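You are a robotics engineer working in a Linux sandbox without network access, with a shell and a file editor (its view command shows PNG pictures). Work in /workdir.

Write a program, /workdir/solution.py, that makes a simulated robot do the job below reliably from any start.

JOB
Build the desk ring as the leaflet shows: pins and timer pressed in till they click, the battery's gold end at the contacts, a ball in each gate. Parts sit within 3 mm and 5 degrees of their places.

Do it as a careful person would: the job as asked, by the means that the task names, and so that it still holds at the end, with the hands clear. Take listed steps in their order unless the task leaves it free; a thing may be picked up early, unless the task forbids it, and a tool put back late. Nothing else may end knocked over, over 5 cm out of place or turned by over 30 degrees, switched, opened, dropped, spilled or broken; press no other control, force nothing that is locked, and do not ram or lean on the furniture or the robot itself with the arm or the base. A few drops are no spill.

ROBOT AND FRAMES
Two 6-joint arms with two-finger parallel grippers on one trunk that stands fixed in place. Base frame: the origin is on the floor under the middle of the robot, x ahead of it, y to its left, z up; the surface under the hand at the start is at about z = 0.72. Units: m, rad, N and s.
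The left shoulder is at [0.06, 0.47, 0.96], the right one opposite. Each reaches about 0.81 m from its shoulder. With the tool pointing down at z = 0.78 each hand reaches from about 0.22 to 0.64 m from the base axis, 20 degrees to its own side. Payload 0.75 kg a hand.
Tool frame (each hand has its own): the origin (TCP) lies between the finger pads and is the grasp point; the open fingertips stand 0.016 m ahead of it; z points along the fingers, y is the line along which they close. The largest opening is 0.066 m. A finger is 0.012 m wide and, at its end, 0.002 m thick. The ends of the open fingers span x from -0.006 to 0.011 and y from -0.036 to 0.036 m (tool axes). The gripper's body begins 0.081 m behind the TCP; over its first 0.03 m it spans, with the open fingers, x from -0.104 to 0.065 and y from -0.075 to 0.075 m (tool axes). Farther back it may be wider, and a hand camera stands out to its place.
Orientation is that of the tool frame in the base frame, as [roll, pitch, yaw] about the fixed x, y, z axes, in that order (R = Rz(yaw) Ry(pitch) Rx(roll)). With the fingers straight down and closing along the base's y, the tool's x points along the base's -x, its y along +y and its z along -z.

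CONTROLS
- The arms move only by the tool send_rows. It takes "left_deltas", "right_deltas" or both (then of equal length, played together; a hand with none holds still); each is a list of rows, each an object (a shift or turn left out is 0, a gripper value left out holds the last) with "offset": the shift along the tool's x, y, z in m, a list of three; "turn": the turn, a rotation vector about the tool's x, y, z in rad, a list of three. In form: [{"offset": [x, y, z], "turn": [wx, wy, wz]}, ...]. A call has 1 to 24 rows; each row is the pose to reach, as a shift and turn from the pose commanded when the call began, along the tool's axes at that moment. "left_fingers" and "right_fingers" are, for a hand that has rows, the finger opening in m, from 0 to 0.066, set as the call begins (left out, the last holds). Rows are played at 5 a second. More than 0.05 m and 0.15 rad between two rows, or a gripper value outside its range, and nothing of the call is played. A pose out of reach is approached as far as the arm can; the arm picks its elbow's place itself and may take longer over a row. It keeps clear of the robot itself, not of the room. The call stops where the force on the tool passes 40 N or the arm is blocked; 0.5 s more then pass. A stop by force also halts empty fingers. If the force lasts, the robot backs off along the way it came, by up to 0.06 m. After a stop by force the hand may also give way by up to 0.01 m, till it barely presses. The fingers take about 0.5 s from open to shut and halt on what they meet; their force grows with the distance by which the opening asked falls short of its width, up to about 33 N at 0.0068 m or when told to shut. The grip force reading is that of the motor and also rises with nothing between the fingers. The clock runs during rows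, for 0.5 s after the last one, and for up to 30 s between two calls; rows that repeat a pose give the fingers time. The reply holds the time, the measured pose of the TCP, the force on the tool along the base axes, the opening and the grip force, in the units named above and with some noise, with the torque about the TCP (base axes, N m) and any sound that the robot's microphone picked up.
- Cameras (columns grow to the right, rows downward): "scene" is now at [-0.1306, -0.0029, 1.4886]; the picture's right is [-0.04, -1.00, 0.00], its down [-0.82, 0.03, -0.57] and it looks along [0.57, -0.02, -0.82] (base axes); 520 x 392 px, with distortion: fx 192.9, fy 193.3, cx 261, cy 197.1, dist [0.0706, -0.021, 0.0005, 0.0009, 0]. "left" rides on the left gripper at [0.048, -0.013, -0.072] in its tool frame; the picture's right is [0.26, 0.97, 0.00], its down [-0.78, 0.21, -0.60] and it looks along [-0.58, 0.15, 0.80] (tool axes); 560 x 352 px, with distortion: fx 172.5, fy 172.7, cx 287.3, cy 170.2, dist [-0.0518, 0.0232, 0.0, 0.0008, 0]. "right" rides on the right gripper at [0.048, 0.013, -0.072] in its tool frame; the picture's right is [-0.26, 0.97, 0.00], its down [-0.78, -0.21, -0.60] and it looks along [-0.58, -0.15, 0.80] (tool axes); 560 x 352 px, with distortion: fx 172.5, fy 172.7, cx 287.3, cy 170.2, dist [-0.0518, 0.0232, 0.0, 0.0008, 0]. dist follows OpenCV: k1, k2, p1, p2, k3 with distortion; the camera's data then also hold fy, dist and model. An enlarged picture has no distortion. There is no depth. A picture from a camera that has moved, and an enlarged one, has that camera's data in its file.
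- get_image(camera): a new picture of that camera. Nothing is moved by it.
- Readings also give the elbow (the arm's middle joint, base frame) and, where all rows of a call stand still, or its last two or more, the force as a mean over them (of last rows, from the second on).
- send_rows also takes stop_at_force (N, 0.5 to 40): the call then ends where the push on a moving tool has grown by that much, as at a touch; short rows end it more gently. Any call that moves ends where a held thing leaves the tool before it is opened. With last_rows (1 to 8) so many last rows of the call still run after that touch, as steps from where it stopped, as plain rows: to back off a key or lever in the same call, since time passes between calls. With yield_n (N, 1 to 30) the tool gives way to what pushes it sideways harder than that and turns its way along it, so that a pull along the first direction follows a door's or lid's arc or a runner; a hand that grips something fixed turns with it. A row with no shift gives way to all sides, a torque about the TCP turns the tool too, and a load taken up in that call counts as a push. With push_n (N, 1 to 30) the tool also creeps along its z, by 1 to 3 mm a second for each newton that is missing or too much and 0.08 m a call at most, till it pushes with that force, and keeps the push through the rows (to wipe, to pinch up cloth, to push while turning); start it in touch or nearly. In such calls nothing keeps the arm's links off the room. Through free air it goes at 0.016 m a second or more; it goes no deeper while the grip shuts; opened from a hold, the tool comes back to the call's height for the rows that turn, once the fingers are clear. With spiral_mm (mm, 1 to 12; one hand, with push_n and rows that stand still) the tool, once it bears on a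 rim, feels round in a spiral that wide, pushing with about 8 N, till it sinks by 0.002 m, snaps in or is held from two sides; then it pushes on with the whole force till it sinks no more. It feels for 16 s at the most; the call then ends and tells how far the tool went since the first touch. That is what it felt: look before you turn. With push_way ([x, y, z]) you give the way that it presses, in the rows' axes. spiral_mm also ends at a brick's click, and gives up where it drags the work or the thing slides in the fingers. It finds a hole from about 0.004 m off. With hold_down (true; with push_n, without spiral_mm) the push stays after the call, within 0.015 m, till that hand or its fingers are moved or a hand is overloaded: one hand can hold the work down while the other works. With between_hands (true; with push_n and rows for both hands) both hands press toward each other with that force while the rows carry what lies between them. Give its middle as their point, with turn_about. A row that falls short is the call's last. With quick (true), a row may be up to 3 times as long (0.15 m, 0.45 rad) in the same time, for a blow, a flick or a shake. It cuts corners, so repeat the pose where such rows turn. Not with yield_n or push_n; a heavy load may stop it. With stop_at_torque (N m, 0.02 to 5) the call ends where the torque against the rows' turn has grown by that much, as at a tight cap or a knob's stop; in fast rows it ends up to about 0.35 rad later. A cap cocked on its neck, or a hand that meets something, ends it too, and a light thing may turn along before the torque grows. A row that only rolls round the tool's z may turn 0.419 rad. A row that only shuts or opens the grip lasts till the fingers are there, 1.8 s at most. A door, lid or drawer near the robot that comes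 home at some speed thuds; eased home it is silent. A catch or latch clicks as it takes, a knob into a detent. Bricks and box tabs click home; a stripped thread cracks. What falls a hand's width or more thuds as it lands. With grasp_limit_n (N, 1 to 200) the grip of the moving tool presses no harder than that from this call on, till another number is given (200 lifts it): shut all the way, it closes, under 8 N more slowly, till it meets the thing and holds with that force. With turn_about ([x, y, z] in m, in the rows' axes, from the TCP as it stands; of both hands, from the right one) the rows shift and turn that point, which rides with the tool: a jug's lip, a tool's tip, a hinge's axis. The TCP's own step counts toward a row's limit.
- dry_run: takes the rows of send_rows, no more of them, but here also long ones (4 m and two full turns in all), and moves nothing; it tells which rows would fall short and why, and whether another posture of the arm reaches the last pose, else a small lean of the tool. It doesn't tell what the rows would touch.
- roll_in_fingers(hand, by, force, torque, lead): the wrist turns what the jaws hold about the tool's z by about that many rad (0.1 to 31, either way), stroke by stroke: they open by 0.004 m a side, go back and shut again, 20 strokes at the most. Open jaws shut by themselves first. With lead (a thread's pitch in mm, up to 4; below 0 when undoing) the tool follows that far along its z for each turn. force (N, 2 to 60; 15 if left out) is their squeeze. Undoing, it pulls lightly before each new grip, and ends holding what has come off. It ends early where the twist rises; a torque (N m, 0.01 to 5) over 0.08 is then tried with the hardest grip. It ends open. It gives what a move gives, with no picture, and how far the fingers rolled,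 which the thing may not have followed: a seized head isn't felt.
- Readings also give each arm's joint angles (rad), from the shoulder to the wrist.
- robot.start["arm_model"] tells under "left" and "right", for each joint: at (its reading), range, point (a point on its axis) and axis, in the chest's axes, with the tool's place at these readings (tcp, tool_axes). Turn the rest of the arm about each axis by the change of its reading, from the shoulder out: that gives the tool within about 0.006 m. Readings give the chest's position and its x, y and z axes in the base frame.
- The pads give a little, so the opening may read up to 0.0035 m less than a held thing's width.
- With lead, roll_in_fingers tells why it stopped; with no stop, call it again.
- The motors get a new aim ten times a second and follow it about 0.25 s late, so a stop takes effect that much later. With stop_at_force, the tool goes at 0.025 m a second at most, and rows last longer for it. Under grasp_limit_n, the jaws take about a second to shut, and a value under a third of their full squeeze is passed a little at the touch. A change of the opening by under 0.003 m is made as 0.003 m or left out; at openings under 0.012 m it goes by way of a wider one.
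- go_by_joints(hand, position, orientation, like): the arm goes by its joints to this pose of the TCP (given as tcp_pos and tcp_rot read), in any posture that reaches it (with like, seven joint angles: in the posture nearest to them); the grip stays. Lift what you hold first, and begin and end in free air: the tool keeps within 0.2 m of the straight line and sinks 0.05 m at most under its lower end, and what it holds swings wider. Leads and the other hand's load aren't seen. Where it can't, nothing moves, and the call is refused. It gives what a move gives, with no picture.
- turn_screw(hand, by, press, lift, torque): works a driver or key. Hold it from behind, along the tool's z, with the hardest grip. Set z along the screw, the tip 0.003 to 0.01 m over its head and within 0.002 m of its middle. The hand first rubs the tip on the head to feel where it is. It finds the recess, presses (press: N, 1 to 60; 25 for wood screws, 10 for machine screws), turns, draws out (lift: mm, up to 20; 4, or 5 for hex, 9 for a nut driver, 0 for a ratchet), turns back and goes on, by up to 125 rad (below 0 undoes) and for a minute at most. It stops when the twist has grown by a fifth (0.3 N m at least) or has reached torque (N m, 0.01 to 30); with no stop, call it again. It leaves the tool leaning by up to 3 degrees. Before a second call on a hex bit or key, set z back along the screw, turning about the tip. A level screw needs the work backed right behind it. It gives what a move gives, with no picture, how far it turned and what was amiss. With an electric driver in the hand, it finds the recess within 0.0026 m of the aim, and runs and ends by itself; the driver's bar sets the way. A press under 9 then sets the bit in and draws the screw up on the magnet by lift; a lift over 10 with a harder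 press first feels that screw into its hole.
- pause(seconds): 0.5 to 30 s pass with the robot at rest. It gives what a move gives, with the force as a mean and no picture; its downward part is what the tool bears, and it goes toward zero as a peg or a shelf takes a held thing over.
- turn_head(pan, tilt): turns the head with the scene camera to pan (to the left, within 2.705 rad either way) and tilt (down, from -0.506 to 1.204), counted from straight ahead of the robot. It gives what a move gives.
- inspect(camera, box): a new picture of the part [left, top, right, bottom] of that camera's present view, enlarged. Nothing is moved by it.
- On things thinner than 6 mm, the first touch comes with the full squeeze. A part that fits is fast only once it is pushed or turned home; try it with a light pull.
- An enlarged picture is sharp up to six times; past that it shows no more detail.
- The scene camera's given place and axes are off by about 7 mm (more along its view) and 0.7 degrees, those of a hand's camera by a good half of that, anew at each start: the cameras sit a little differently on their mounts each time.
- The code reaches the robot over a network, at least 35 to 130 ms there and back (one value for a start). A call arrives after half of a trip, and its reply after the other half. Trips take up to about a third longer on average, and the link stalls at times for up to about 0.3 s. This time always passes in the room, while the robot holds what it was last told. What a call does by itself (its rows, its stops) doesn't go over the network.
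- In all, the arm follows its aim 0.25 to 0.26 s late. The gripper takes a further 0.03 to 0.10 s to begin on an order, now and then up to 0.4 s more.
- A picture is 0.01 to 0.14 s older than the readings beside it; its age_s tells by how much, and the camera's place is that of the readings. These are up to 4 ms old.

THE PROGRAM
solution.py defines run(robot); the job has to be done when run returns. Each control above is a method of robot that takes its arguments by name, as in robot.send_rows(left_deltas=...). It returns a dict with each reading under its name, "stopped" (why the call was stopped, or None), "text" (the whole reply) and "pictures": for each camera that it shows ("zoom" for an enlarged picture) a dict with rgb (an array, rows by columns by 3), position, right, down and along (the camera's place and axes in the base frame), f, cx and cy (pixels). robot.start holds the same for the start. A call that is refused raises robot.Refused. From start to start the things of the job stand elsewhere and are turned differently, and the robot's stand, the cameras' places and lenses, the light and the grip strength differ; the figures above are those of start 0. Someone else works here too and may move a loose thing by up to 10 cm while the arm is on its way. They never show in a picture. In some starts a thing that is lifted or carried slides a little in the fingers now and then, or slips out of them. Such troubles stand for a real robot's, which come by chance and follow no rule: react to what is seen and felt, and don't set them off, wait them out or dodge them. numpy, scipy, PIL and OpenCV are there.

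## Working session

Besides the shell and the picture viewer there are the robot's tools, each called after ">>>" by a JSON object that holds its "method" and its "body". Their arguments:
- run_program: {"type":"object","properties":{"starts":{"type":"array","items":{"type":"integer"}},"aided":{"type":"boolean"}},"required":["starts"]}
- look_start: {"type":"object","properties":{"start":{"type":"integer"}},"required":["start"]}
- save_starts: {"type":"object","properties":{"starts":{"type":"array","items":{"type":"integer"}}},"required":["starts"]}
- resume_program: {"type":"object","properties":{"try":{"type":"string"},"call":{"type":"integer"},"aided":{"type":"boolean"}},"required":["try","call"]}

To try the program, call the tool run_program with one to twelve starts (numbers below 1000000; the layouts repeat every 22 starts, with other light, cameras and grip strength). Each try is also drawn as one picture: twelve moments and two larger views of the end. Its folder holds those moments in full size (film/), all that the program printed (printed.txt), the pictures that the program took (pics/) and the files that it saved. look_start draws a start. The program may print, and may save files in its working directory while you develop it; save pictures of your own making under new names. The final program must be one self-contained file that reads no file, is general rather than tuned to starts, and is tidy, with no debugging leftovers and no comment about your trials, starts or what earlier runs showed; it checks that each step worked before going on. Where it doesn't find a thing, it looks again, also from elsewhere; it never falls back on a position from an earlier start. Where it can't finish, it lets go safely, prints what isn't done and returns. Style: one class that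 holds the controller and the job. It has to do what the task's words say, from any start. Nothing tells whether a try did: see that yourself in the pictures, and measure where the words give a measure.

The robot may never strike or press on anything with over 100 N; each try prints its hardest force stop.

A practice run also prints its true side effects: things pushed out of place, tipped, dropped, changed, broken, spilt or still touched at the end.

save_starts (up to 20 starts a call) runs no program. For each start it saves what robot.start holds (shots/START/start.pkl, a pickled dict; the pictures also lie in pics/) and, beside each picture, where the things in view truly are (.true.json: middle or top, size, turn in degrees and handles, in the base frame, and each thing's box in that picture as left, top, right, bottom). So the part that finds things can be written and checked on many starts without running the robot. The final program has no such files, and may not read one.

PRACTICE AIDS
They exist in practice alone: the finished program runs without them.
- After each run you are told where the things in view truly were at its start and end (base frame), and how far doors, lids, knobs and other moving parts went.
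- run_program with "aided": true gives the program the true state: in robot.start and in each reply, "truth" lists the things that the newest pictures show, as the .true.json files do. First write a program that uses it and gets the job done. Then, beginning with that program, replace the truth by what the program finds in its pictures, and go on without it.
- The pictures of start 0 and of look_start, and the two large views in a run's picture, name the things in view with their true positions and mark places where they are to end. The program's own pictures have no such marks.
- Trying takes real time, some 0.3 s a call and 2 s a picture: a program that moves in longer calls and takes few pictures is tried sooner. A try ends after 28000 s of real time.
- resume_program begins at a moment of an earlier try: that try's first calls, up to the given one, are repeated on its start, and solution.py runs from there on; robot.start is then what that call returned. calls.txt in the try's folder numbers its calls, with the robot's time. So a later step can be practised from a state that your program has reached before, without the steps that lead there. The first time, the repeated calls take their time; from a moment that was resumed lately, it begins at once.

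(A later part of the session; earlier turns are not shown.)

View /workdir/tmp/m.png

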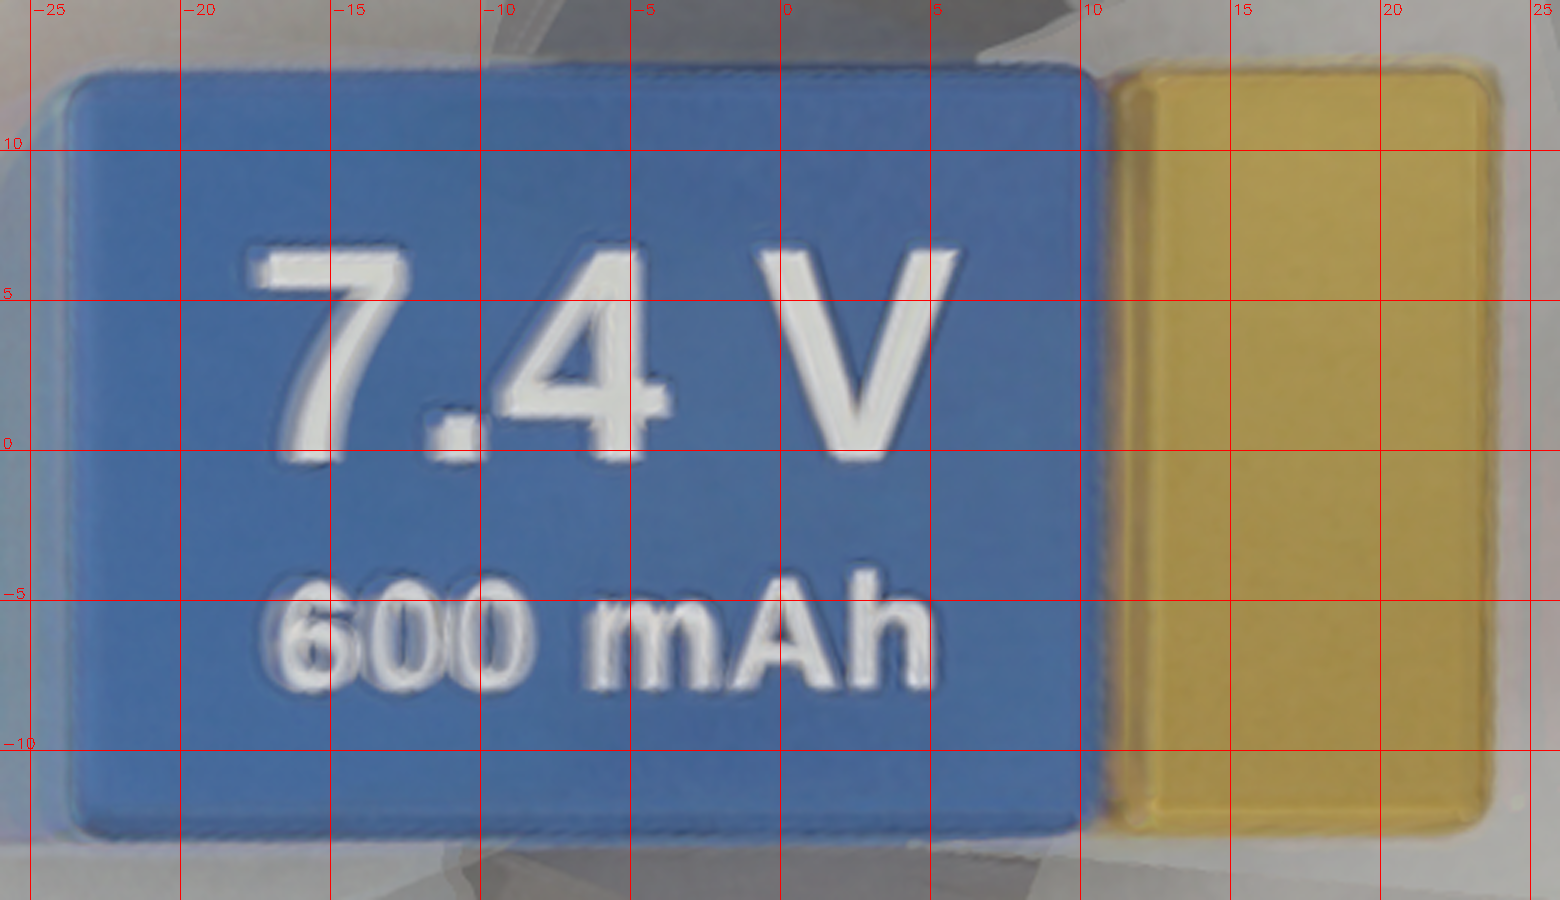

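View /workdir/tmp/m.png

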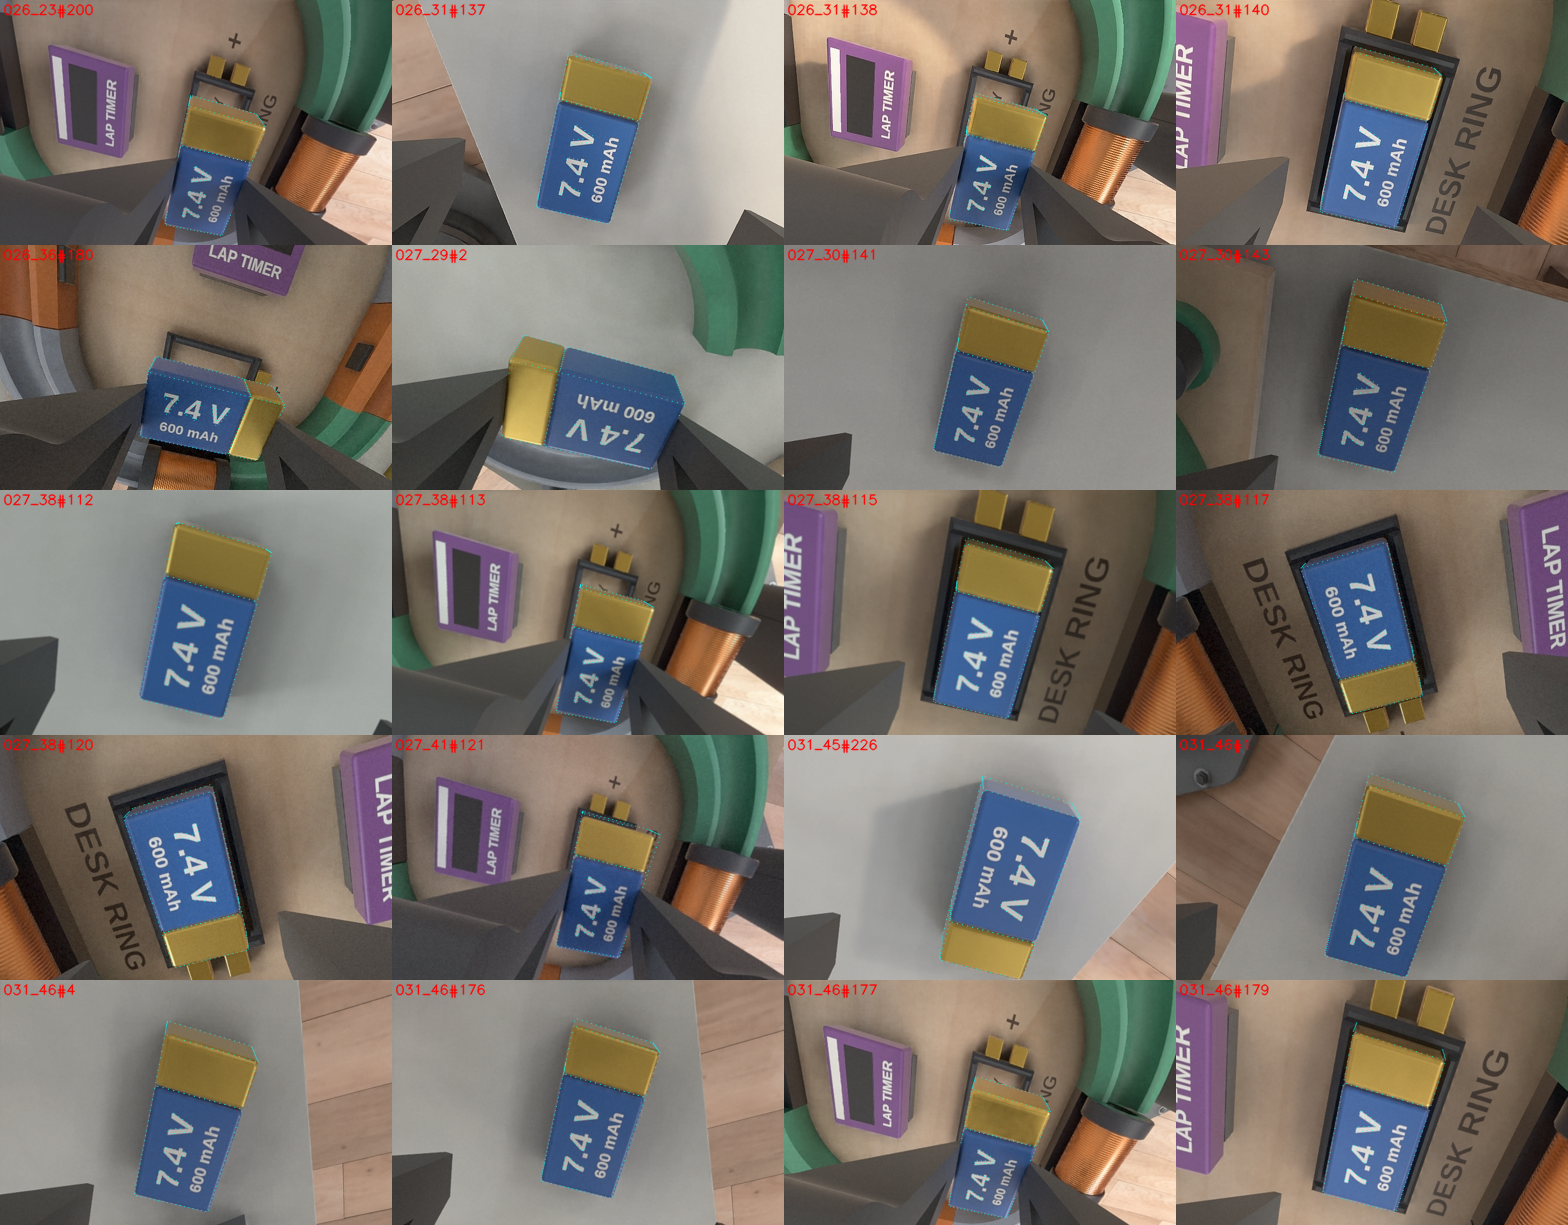

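View /workdir/tmp/m.png

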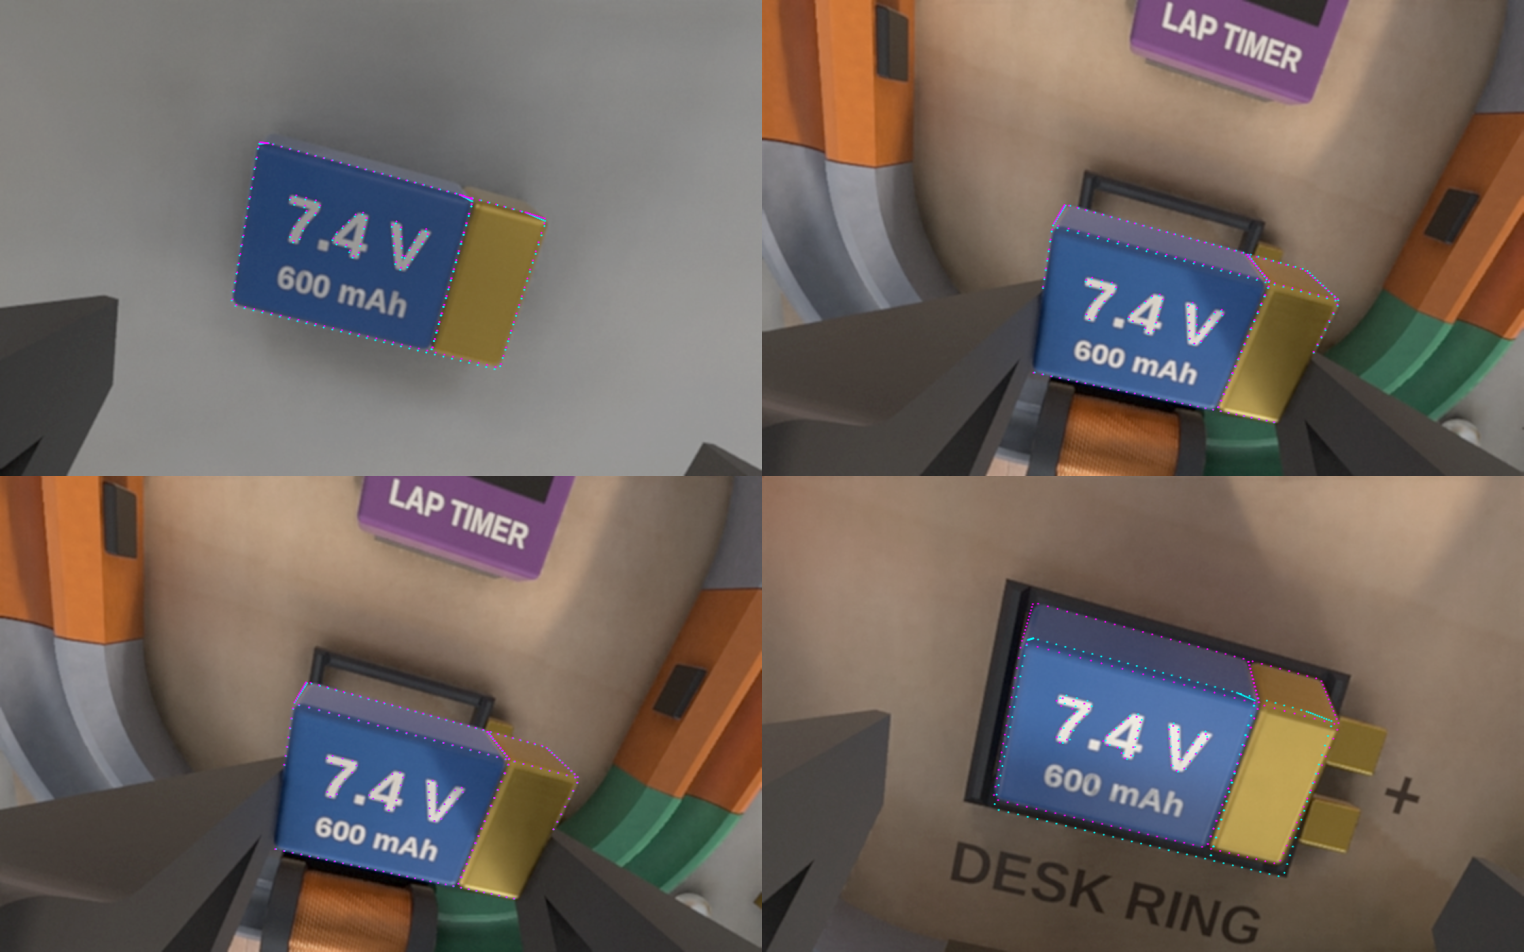

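View /workdir/tmp/m.png

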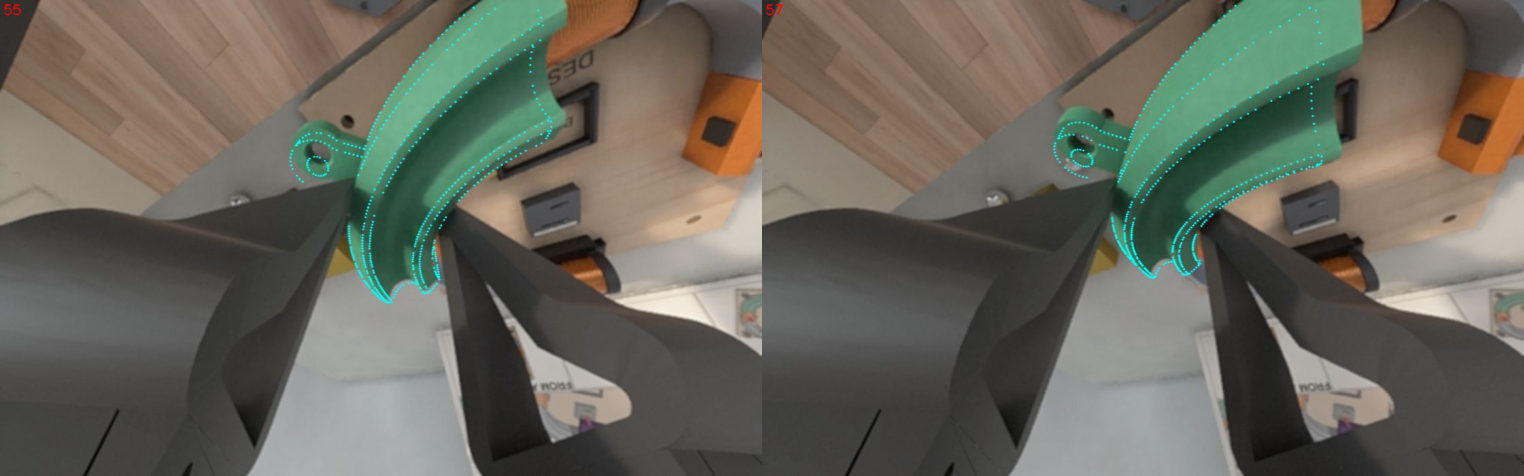

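View /workdir/tmp/m.png

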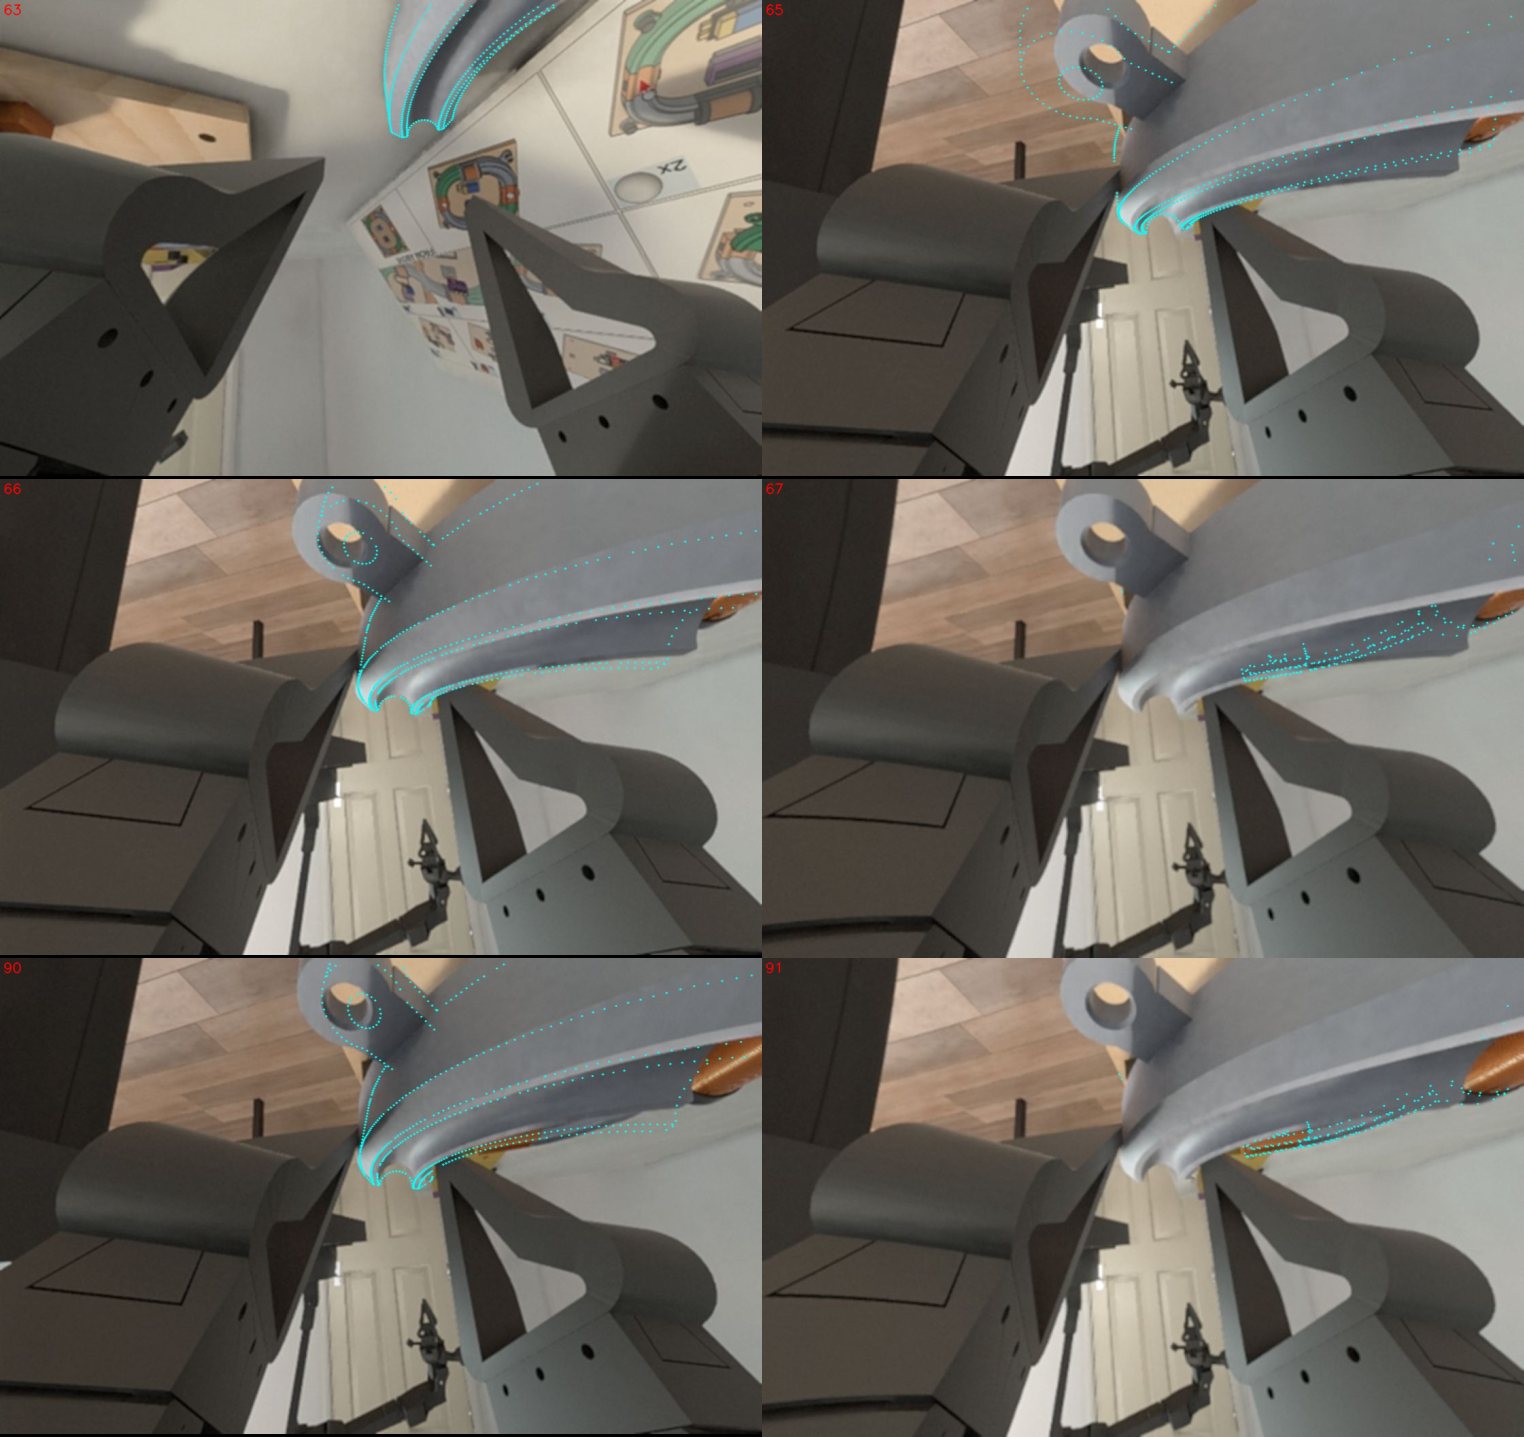

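```bash
cd /workdir && ls src && wc -l src/*.py && cat src/i_job.py
```

```text
0_head.py
a_geom.py
b_shape.py
c_parts.py
d_view.py
e_find.py
f_kin.py
g_plan.py
h_control.py
i_job.py
z_run.py
    5 src/0_head.py
   83 src/a_geom.py
  115 src/b_shape.py
  186 src/c_parts.py
  252 src/d_view.py
  176 src/e_find.py
   70 src/f_kin.py
  153 src/g_plan.py
  219 src/h_control.py
  576 src/i_job.py
    6 src/z_run.py
 1841 total

    # ------------------------------------------------------------ what stands where

    def things(self, *without):
        return [thing for thing in (self.board, self.tray, self.leaflet, *self.parts)
                if thing.pose is not None and not any(thing is other for other in without)]

    def ground(self, *without):
        return ground_of(self.table, self.things(*without))

    def loose(self, kind):
        return [part for part in self.parts if part.kind is kind and part.seat is None]

    def open_seats(self, kind):
        taken = [part.seat for part in self.parts if part.kind is kind]
        return [number for number in range(len(kind.seats)) if number not in taken]

    def missing(self, kind):
        return len(self.open_seats(kind)) - len(self.loose(kind))

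    def vacant(self, poses, kind):
        """Those of these poses in which no part of the kind is known to be."""
        middles = [apply(part.pose, kind.centre) for part in self.things() if part.kind is kind]
        return [pose for pose in poses if all(np.linalg.norm(apply(pose, kind.centre) - middle) > 0.014 for middle in middles)]

    def fixture_under(self, pose):
        for fixture in (self.board, self.tray):
            if (np.abs(apply(inverse(fixture.pose), pose[:3, 3])[:2]) < fixture.kind.shape.corners[:, :2].max(0)).all():
                return fixture
        return None

    def set_fixture(self, fixture, pose):
        """Note where the board or the tray stands now; what is on it goes along."""
        pose = levelled(pose, fixture.pose[2, 3])
        for part in self.things(self.board, self.tray, self.leaflet):
            if self.fixture_under(part.pose) is fixture:
                part.pose = pose @ inverse(fixture.pose) @ part.pose
        fixture.pose = pose

    def widen_table(self, *things):
        """The table reaches to the sides at least as far as these things lie."""
        sides = [thing.pose[1, 3] for thing in (self.board, *things)]
        self.table = np.maximum(self.table, table_map(self.edge, min(sides) - 0.03, max(sides) + 0.03))

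    def update_assembly(self):
        """The board and the parts that are home on it, as one shape."""
        solids = list(self.board.kind.solids)
        for part in self.parts:
            if part.home:
                seat = part.kind.seats[part.seat]
                solids += [moved(solid, frame(seat[:3, :3], seat[:3, 3] / MM)) for solid in part.kind.solids]
        self.assembly = make_shape(solids, 2.5)

    def mosaic(self, camera, pose):
        """An overhead view of the table, from enlarged pictures of a camera."""
        wide = make_view(self.robot.start['pictures'][camera], pose)
        points = lattice(0.37, 0.68, 0, step=0.02) + (0.58, 0, TABLE)
        at = pixels_of(wide, points[in_picture(wide, points)])
        size = wide.size * max(wide.focal[0] * SURVEY_SCALE / (pose[2, 3] - TABLE) / 1.3, 1 / 6)
        views = []
        for cell in np.unique((at - at.min(0)) // (0.93 * size), axis=0):
            corner = np.clip(at.min(0) + (0.93 * cell - 0.035) * size, 0, wide.size - size)
            picture = self.call('inspect', camera=camera, box=[round(v) for v in np.r_[corner, corner + size]])['pictures']['zoom']
            views.append(make_view(picture, pose))
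        return overhead(views, np.array([0.2, -0.68]), np.array([0.95, 0.68]))

    def survey(self):
        """Look the table over with the head's camera: keep what is still there, and find the rest."""
        for arm in self.arms:
            self.park(arm)
        self.call('turn_head', pan=0.0, tilt=0.8)
        pose = told_pose(self.call('get_image', camera='scene')['pictures']['scene'])
        first = self.head_error is None
        view = self.mosaic('scene', pose if first else self.head_error @ pose)
        if first:
            self.get_bearings(view)
        for fixture, shape in ((self.board, self.assembly), (self.tray, self.tray.kind.shape)):
            kind = Record(**{**vars(fixture.kind), 'shape': shape})
            if not still_there(view, kind, fixture.pose, 0.8):
                pose = find_fixture(view, kind, on_table(view, self.edge))
                if pose is not None:
                    self.set_fixture(fixture, pose)
        if self.troubles % 3 == 2:
            self.parts = [part for part in self.parts if part.seat is not None]
        self.parts = [part for part in self.parts
                      if still_there(*behind([view], self.things(part)), part.kind, part.pose, 0.55 if part.home else 0.85)]
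        if self.troubles % 4 < 3:
            self.find_missing(view, 2)
        if first:
            self.widen_table(*self.things())
        self.update_assembly()

    def calibrate(self, arms):
        """Calibrate these arms on the board; that holds only if the board has stayed where it was meanwhile."""
        stood = self.board.pose
        for arm in arms:
            self.calibrate_arm(arm)
        self.survey()
        for arm in arms:
            arm.calibrated = self.board.pose is stood

    def get_bearings(self, view):
        """Find the fixtures and the table's edge; the level board tells how the head's camera is off."""
        pose = find_fixture(view, self.board.kind, view.shown, rise=0.015, lean=0.012)
        if pose is None:
            raise RuntimeError('the board is not in sight')
        pose = fit([view], self.board.kind.shape, pose, (0.01, 0.01, 0.012, 0.012, 0.012, 0.1), (2, 1.5, 1, 1)).pose
        self.board.pose = levelled(pose, BOARD_TOP)
        error = self.board.pose @ inverse(pose)
        view.pose = error @ view.pose
        self.edge = near_edge(view, self.board.pose)
        self.tray.pose = find_fixture(view, self.tray.kind, on_table(view, self.edge))
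        if self.tray.pose is None:
            raise RuntimeError('the tray is not in sight')
        self.leaflet.pose = find_leaflet(view, self.leaflet.kind, self.board.pose)
        self.head_error, self.table = error, table_map(self.edge, *self.board.pose[1, 3] + np.array([-0.2, 0.2]))

    def find_missing(self, view, margin):
        """Look in an overhead view for the parts whose places aren't known, the plainest kinds first."""
        free = on_table(view, self.edge)
        for thing in self.things():
            shape = thing.kind.shape
            bare = (shape.colours == thing.kind.colour) & (thing is self.board or thing is self.tray)
            free &= ~cover(view, apply(thing.pose, shape.triangles[~bare]), margin + 4 * (thing is self.leaflet))
        heights = ground_of(np.full(MAP_SIZE, TABLE, np.float32), [self.board, self.tray])[0]
        for kind in 2 * sorted(self.kinds, key=lambda kind: PLAINEST_FIRST.index(kind.colour)):
            if self.missing(kind):
                places = self.vacant([*self.goals(kind), *(self.tray.pose @ nest for nest in kind.nests)], kind)
                for pose in find_parts(view, kind, self.missing(kind), self.things(), free, heights, places):
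                    self.parts.append(Record(kind=kind, pose=pose, seat=None, home=False, examined=False))
                    free &= ~cover(view, apply(pose, kind.shape.triangles))

    def scan(self, ahead, arm):
        """Look for missing parts with a hand's camera, on the part of the table that it sees steeply."""
        self.travel(arm, pointing((ahead, -0.25 * arm.sign, 1.0), 0), fingers=0.066)
        view = self.mosaic(arm.name, self.grip(arm) @ arm.camera)
        view.shown &= np.linalg.norm(np.indices(view.size).T - view.centre, axis=2) < 1.2 * view.focal[0]
        view.shown &= ~cover(view, apply(self.grip(arm), make_shape(finger_pair(66, 2), 100).triangles))
        self.find_missing(view, 8)

    # ------------------------------------------------------------ close looks

    def measure_fixture(self, fixture, views):
        """Fit the board or the tray in close views; gives its pose as this hand sees it."""
        shape = self.assembly if fixture is self.board else fixture.kind.shape
        views = behind(views, [thing for thing in self.things(fixture) if thing.seat is None or not thing.home])
        found = refind(views[::-1], shape, fixture.pose, 0.012, 0.08, 0.005)
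        if found.quality < 0.35:
            raise RuntimeError(f'the {fixture.kind.name} is not where it was')
        self.set_fixture(fixture, found.pose)
        return found.pose

    def measure_part(self, arm, part, reach=0.012, doubt=0.55):
        """Fit a part that lies under the hand, and try it tipped if the fit is in doubt; gives the views."""
        shape, guesses, mirrors = part.kind.shape, [part.pose], part.kind.name == 'ball'
        if part.kind.name == 'pin' and abs(part.pose[2, 2]) < 0.5:
            guesses.append(turned(part.pose, (0, 0, 0.025), np.pi * UP))
        views = [self.look(arm, apply(part.pose, shape.middle), shape.radius + reach), self.look(arm)]
        close = behind(views[:1], self.things(part))
        found = max((refind(close, shape, guess, reach, 0.25, 0.05) for guess in guesses), key=edges_met)
        if found.quality < doubt and not mirrors:
            other = refind_tipped(close, part.kind, part.pose, reach)
            found = other if other.quality > max(0.5, 1.15 * found.quality) else found
        if found.quality < (0.22 if mirrors else 0.4) or found.count < 25:
            self.parts = [other for other in self.parts if other is not part]
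            raise RuntimeError(f'a {part.kind.name} is not where it was')
        part.pose = label_up(views[0], found.pose) if part.kind.name == 'battery' else found.pose
        self.widen_table(part)
        return views

    def measure_neighbours(self, part, views):
        for thing in self.things(part, self.board, self.leaflet):
            near = np.linalg.norm(apply(thing.pose, thing.kind.footing) - part.pose[:3, 3], axis=1).min()
            if thing.seat is None and near < part.kind.shape.radius + 0.04:
                found = refind(behind(views[::-1], self.things(thing)), thing.kind.shape, thing.pose, 0.008, 0.1)
                if found.quality > 0.55 and found.count > 20:
                    thing.pose = displaced(thing.pose, difference(found.pose, thing.pose) * (1, 1, 0, 0, 0, 1))

    def measure_hold(self, arm, around):
        """Fit the part in the fingers, in views that also show what lies round a point; gives the views."""
        part, grip = arm.holding, self.grip(arm)
        middle = apply(grip @ inverse(arm.hold), part.kind.shape.middle)
        radius = part.kind.shape.radius + 0.008 + 0.3 * np.linalg.norm(around - middle)
        views = [self.look(arm, 0.7 * middle + 0.3 * around, radius), self.look(arm)]
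        close = behind(views[:1], self.things(self.leaflet))
        holds = [arm.hold] if abs(arm.hold[:3, 1] @ arm.square_hold[:3, 1]) > 0.995 else [arm.hold, arm.square_hold]
        found = max((refind(close, part.kind.shape, grip @ inverse(hold), 0.008, 0.4, axes=grip[:3, (2, 0, 1)])
                     for hold in holds), key=edges_met)
        arm.sure = found.quality > 0.45
        if arm.sure:
            arm.hold = inverse(found.pose) @ grip
        return behind(views, [Record(kind=part.kind, pose=grip @ inverse(arm.hold))])

    # ------------------------------------------------------------ taking and putting

    def approach(self, arm, *goals, **options):
        """Come down along a line on which nothing should be met. Empty fingers that end beside it come down anew."""
        start, allowance = self.grip(arm), np.eye(4)
        for last in (arm.holding, False, True):
            self.line(arm, *(allowance @ goal for goal in goals), **options)
            miss = (goals[-1] - self.grip(arm))[:3, 3]
            if np.linalg.norm(miss[:2]) > 0.008 or not -0.0045 < miss[2] < 0.014:
                raise RuntimeError(f'something is in the way of the {arm.name} hand')
            if last or np.linalg.norm(miss[:2]) < 2.4 * MM and miss[2] < 4.5 * MM:
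                return
            self.line(arm, start)
            allowance = shift(0.6 * miss) @ allowance

    def reach_for(self, arm, grip, opening):
        self.approach(arm, drawn_back(grip, 0.035), drawn_back(grip, 0.004), grip, step=0.01, fingers=opening)

    def close_on(self, arm, width, opening):
        self.set_fingers(arm, 0)
        if abs(self.opening(arm) - width) > 0.005:
            self.let_go(arm, opening)
            raise RuntimeError('the fingers did not close on what they were to take')

    def check_grasp(self, arm):
        part = arm.holding
        if self.opening(arm) < 0.003:
            self.parts, arm.holding = [other for other in self.parts if other is not part], None
            raise RuntimeError(f'the {part.kind.name} has slipped out')

    def let_go(self, arm, opening):
        arm.holding = None
        self.set_fingers(arm, opening)
        self.line(arm, drawn_back(self.grip(arm), 0.01), drawn_back(self.grip(arm), HOVER))

    def take(self, leg):
        """Take a part as planned. False if, seen from close by, it can't be taken that way."""
        arm, part, hold = leg.arm, leg.part, leg.hold @ leg.skew
        self.travel(arm, drawn_back(part.pose @ leg.turn @ hold, HOVER), fingers=min(leg.opening + 0.02, 0.066))
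        self.measure_neighbours(part, self.measure_part(arm, part))
        grip = part.pose @ leg.turn @ hold
        (cost,), (opening,) = rate_grips(arm, grip[None], leg.width[None], self.ground(part))
        if cost > leg.cost + 4.5:
            arm.mishaps.append(grip)
            return False
        self.reach_for(arm, grip, opening)
        self.close_on(arm, leg.width, opening)
        arm.holding, arm.hold, arm.square_hold, arm.sure = part, hold, leg.hold, True
        arm.origin, arm.tries, part.pose = part.pose, 0, None
        self.line(arm, shift(0, 0, 0.02) @ grip, shift(0, 0, HOVER) @ grip)
        return True

    def rate_turns(self, arm, pose, ground):
        """For each turn in which the held part can be put to a pose: the cost, and how wide the fingers may open."""
        turns = arm.holding.kind.turns
        return rate_grips(arm, pose @ turns @ arm.hold, np.full(len(turns), self.opening(arm) + MM), ground)

    def best_turn(self, arm, pose):
        costs, openings = self.rate_turns(arm, pose, self.ground())
        if costs.min() == np.inf:
            raise RuntimeError(f'the {arm.holding.kind.name} is held in a way that does not suit its place')
        return arm.holding.kind.turns[costs.argmin()], openings[costs.argmin()]

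    def put(self, arm, pose):
        """Put the held part down at a pose, which may be a seat or a hole in the tray."""
        part, kind, fixture = arm.holding, arm.holding.kind, self.fixture_under(pose)
< truncated lines 284-328 >
...self.seat_at(arm.holding.kind, seen, 0.008) is None:
            raise RuntimeError('the pin has not found its hole')
        return seen

    def seat_at(self, kind, pose, above=0.0):
        """The open seat on which a part in this pose sits, or over which it stands by no more than this."""
        for number in self.open_seats(kind):
            off = inverse(self.board.pose @ kind.seats[number]) @ pose
            middle = apply(off, kind.shape.middle) - kind.shape.middle
            middle[2] -= np.clip(middle[2], 0, above)
            angle = np.arccos(((np.einsum('ij,kij->k', off[:3, :3], kind.turns[:, :3, :3]).max() - 1) / 2).clip(-1, 1))
            if (np.array([np.linalg.norm(middle), angle]) < SEAT_PLAY.get(kind.name, (2 * MM, 3.5 * DEG))).all():
                return number
        return None

    def check_put(self, arm, part):
        """See where a part has come to lie, and whether that is a seat."""
        views, part.examined = self.measure_part(arm, part, 0.01, 0.55 if part.kind.name in PRESSED else 0.8), True
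        if self.fixture_under(part.pose) is self.board:
            seen = part.pose
            board = self.measure_fixture(self.board, views)
            part.pose = self.board.pose @ inverse(board) @ seen
            part.seat = self.seat_at(part.kind, part.pose, 0.01 * (part.kind.name in PRESSED))
            if part.seat is not None and (self.clicked or part.kind.name not in PRESSED):
                self.mark_home(part)
        else:
            self.measure_neighbours(part, views)

    def mark_home(self, part):
        part.home, part.pose = True, self.board.pose @ part.kind.seats[part.seat]
        self.update_assembly()

    def carry(self, parts, goals):
        """Carry one of these parts one leg on the way to one of the goals."""
        kind, under_way = parts[0].kind, [part for part in parts if part is self.last or self.fixture_under(part.pose) is self.board]
        parts = under_way or parts
        ground = self.ground(*under_way)
        leg = next_leg(self.arms, parts, [self.ground(part) for part in parts], goals,
                       lambda: self.stops(parts, ground), ground)
        if leg is None:
            self.get_at(parts)
        elif self.take(leg):
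            self.last = leg.part
            self.put(leg.arm, leg.to)

    def get_at(self, parts):
        """No way is known for these parts: look at them from close by, or take away what lies next to one."""
        for part in parts:
            if not part.examined:
                return self.examine(part)
        self.troubles += 1
        others = [other for other in self.parts if other.seat is None and other.kind is not parts[0].kind]
        gaps = [min(np.linalg.norm(other.pose[:3, 3] - part.pose[:3, 3]) for part in parts) for other in others]
        if min(gaps, default=1) > 0.09:
            raise RuntimeError(f'no hand can get a {parts[0].kind.name} to its place')
        self.clear_away(others[np.argmin(gaps)], self.board.pose)

    def free_holes(self, kind, ground):
        holes = [self.tray.pose @ nest for nest in kind.nests] if kind.name == 'pin' else []
        return [hole for hole in holes if ground[0][cells(hole[:3, 3])] < TRAY_TOP + 5 * MM]

    def stops(self, parts, ground):
        """Where such parts can be set down on their way."""
        kind = parts[0].kind
        tumbled = kind.name != 'pin' and any(part.pose[2, 2] < 0.7 for part in parts)
        waits = [self.board.pose @ wait for wait in kind.waits]
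        return (resting_places(self.arms, kind, kind.rests if tumbled else kind.rests[:1], ground)
                + [wait for wait in waits if headroom(ground[2], wait[None], kind.footing)[0] > -MM]
                + self.free_holes(kind, ground) + self.goals(kind) * (kind.name == 'pin'))

    def goals(self, kind):
        return [shift(0, 0, kind.release) @ self.board.pose @ kind.seats[number] for number in self.open_seats(kind)]

    def hand_over(self, part, height):
        """The handiest arm and pose for shut fingertips at this height over the top of a part."""
        top = np.r_[apply(part.pose, part.kind.shape.middle)[:2], apply(part.pose, part.kind.shape.corners)[:, 2].max()]
        tips = np.array([pointing(top + height * UP, bearing, lean) @ shift(0, 0, -0.0155)
                         for bearing in np.arange(24) * np.pi / 12 for lean in np.arange(-4, 7) * 0.12])
        ground = self.ground(part)
        costs = np.array([rate_grips(arm, shift(0, 0, -0.004) @ tips, np.full(len(tips), -0.005), ground)[0] for arm in self.arms])
        if costs.min() == np.inf:
            raise RuntimeError(f'no hand can get over the {part.kind.name}')
        number, best = np.unravel_index(costs.argmin(), costs.shape)
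        return self.arms[number], tips[best]

    def examine(self, part):
        """Take a close look at a part that may be in a seat."""
        arm, pose = self.hand_over(part, 0.045)
        self.travel(arm, pose, fingers=0.06)
        self.clicked = False
        self.check_put(arm, part)

    def press(self, part):
        """Push a pin or the timer home with shut fingers, till it clicks or is all the way down."""
        arm, tip = self.hand_over(part, 0)
        self.travel(arm, shift(0, 0, 0.04) @ tip, fingers=0.04)
        before = apply(part.pose, part.kind.shape.middle)
        board = self.measure_fixture(self.board, self.measure_part(arm, part, 0.008))
        seen = apply(part.pose, part.kind.shape.middle)
        tip = shift(seen - before) @ tip
        goal = shift(0, 0, min(apply(board @ part.kind.seats[part.seat], part.kind.shape.middle)[2] - seen[2], 0)) @ tip
        self.approach(arm, shift(0, 0, 0.02) @ tip, shift(0, 0, 0.006) @ tip, step=0.005, fingers=0)
        self.clicked = False
        self.line(arm, tip, step=0.003, push=-2 * UP)
        self.bear_down(arm, goal)
        off = (self.grip(arm) - goal)[:3, 3]
        if self.clicked or off[2] < 1.5 * MM and np.linalg.norm(off[:2]) < SLID_OFF:
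            self.mark_home(part)
        self.line(arm, shift(0, 0, 0.045) @ tip)
        if not part.home:
            raise RuntimeError(f'the {part.kind.name} did not click')

    # ------------------------------------------------------------ the board

    def in_the_way(self, goal):
        """The things that the board would meet, or that lie on it, as it slides to a pose."""
        way = difference(goal, self.board.pose)
        passed = [inverse(displaced(self.board.pose, way * share)) for share in (0.25, 0.5, 0.75, 1)]
        return [thing for thing in self.things(self.board) if thing.seat is None
                and min(np.abs(apply(back @ thing.pose, thing.kind.footing)[:, :2]).max(1).min() for back in passed) < 0.128]

    def clear_away(self, part, board_pose):
        """Put a part where it stays handy, away from the finished ring at its present place and at another."""
        kind, ring = part.kind, []
        for pose in (self.board.pose, board_pose):
            ring.append(Record(kind=self.board.kind, pose=shift(0, 0, 4 * MM) @ pose))
            ring += [Record(kind=other, pose=pose @ seat) for other in self.kinds for seat in other.seats]
        ground = ground_of(self.table, self.things() + ring)
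        rests = [max(kind.rests, key=lambda rest: ((rest @ kind.turns)[:, 2, :3] @ part.pose[2, :3]).max())]
        places = resting_places(self.arms, kind, rests, ground) + self.free_holes(kind, ground)
        taking = grip_table(self.arms, kind, [part.pose], self.ground(part)).costs
        costs = (taking + 2 * grip_table(self.arms, kind, places, ground).costs).min((1, 2)) if places else np.inf
        if np.min(costs) == np.inf:
            raise RuntimeError(f'no hand can take the {kind.name} out of the way')
        self.carry([part], [places[costs.argmin()]])

    def slide_board(self, ahead):
        """One step toward having the board square to the table, with its middle this far ahead."""
        square = np.round(heading(self.board.pose) / (np.pi / 2)) * np.pi / 2
        goals = [shift(ahead, self.board.pose[1, 3] + aside, BOARD_TOP) @ about('z', yaw)
                 for aside in (0, -0.015, 0.015, -0.03, 0.03) for yaw in (square, heading(self.board.pose))]
        goal = min(goals, key=lambda goal: sum(9 if thing.kind.grips is None else 1 for thing in self.in_the_way(goal)))
        for thing in self.in_the_way(goal):
            if thing.kind.grips is not None:
                return self.clear_away(thing, goal)
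        here = grip_table(self.arms, self.board.kind, [self.board.pose], self.ground())
        there = grip_table(self.arms, self.board.kind, [goal], ground_of(self.table, []))
        costs = (here.costs + there.costs)[0]
        if costs.min() == np.inf:
            raise RuntimeError('no hand can move the board')
        a, g = np.unravel_index(costs.argmin(), costs.shape)
        arm, hold, opening = self.arms[a], self.board.kind.grips.poses[g], here.openings[0, a, g]
        self.travel(arm, shift(0, 0, HOVER) @ self.board.pose @ hold, fingers=0.066)
        self.reach_for(arm, self.measure_fixture(self.board, [self.look(arm)]) @ hold, opening)
        self.measure_fixture(self.board, [self.look(arm)])
        self.close_on(arm, self.board.kind.grips.widths[g], opening)
        hold = inverse(self.board.pose) @ self.grip(arm)
        self.line(arm, goal @ hold, step=0.008, push=3.5 * unit((goal - self.board.pose)[:3, 3]))
        self.set_fixture(self.board, self.grip(arm) @ inverse(hold))
        self.let_go(arm, opening)
        self.measure_fixture(self.board, [self.look(arm)])
        if self.board.pose[0, 3] > ahead + 0.015:
            raise RuntimeError('the board has not come all the way')

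    # ------------------------------------------------------------ the job

    def advance(self, kind):
        """Do the next thing that this step of the leaflet needs."""
        near = np.clip(0.41, self.edge + 0.106, self.edge + 0.122)
        aboard = [part for part in self.parts if part.seat is None and self.fixture_under(part.pose) is self.board]
        unsure = [part for part in aboard if not part.examined]
        strays = [part for part in aboard if part.kind is not kind]
        if unsure:
            self.examine(unsure[0])
        elif self.board.pose[0, 3] > near + 0.015 and self.troubles % 4 < 3:
            self.slide_board(near)
        elif strays:
            self.clear_away(strays[0], self.board.pose)
        elif self.open_seats(kind) and not self.loose(kind):
            self.look_for(kind)
        elif self.open_seats(kind):
            self.carry(self.loose(kind), self.goals(kind))
        else:
            self.press(next(part for part in self.parts if part.kind is kind and part.seat is not None and not part.home))

    def look_for(self, kind):
        """Look again with the head's camera, then from above each side of the table; each trouble changes the order."""
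        self.survey()
        lookouts = list(itertools.product((0.3, 0.48), self.arms))
        for number in range(self.troubles, self.troubles + len(lookouts)):
            if not self.loose(kind):
                self.scan(*lookouts[number % len(lookouts)])
        if not self.loose(kind):
            raise RuntimeError(f'a {kind.name} is nowhere to be seen')

    def undone(self):
        return [kind for kind in self.kinds if sum(part.kind is kind and part.home for part in self.parts) < len(kind.seats)]

    def dispose(self, arm, kind):
        """Go on with a part that is still in a hand: to its seat again, else back to where it lay or to a free place."""
        part, ground = arm.holding, self.ground()
        arm.tries += 1
        self.set_fingers(arm, 0)
        self.check_grasp(arm)
        for poses in (self.goals(kind) if part.kind is kind and arm.tries < 3 else [],
                      [arm.origin] * (arm.tries < 4),
                      resting_places(self.arms, part.kind, part.kind.rests[:1], ground) + self.free_holes(part.kind, ground),
                      self.goals(kind) if part.kind is kind else []):
            costs = [self.rate_turns(arm, pose, ground)[0].min() for pose in poses]
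            if min(costs, default=np.inf) < np.inf and arm.tries < 6:
                return self.put(arm, poses[np.argmin(costs)])
        return self.lower(arm)

    def progress(self):
        return sum(part.home + (part.seat is not None) for part in self.parts)

    def build(self):
        """Work through the leaflet. After a trouble, and at the end, look the table over and go on from what is there."""
        look_again, best, steps = self.table is None, 0, 0
        while steps < MOST_STEPS and self.troubles < MOST_TROUBLES:
            steps += 1
            try:
                full = [arm for arm in self.arms if arm.holding]
                raw = [arm for arm in self.arms if not arm.calibrated]
                if full:
                    self.dispose(full[0], self.undone()[0])
                elif look_again:
                    self.survey()
                    look_again = False
                elif not self.undone():
                    return
                elif raw:
                    self.calibrate(raw)
                else:
                    self.advance(self.undone()[0])
                    look_again = not self.undone()
            except TROUBLES as trouble:
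                self.note(trouble)
                look_again = True
            if self.progress() > best:
                best, steps, self.troubles = self.progress(), 0, 0
                for arm in self.arms:
                    arm.mishaps = []

    def note(self, trouble):
        """Shun the hand pose in which a trouble came; if troubles keep coming, distrust the arm's calibration."""
        print(f'Looking again: {trouble}.')
        self.troubles += 1
        for arm in self.arms:
            if not arm.parked:
                arm.mishaps.append(self.grip(arm))
                arm.calibrated &= self.troubles % 5 > 0

    def lower(self, arm):
        """Set what a hand holds straight down on what is below it."""
        part, grip = arm.holding, self.grip(arm)
        room = headroom(self.ground()[2], (grip @ inverse(arm.hold))[None], part.kind.footing)[0]
        self.line(arm, shift(0, 0, -room) @ grip, push=-UP)
        part.pose, part.examined = self.grip(arm) @ inverse(arm.hold), False
        self.let_go(arm, self.opening(arm) + 0.012)

    def finish(self):
        """Leave the hands empty and clear, and tell what isn't done."""
        for arm in self.arms:
            for _ in range(6):
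                with suppress(*TROUBLES):
                    if arm.holding:
                        self.dispose(arm, None)
        for arm in self.arms:
            with suppress(*TROUBLES):
                self.park(arm)
        names = ', '.join(kind.name for kind in self.undone())
        print(f'Not done: {names}.' if names else 'The desk ring is built.')
```

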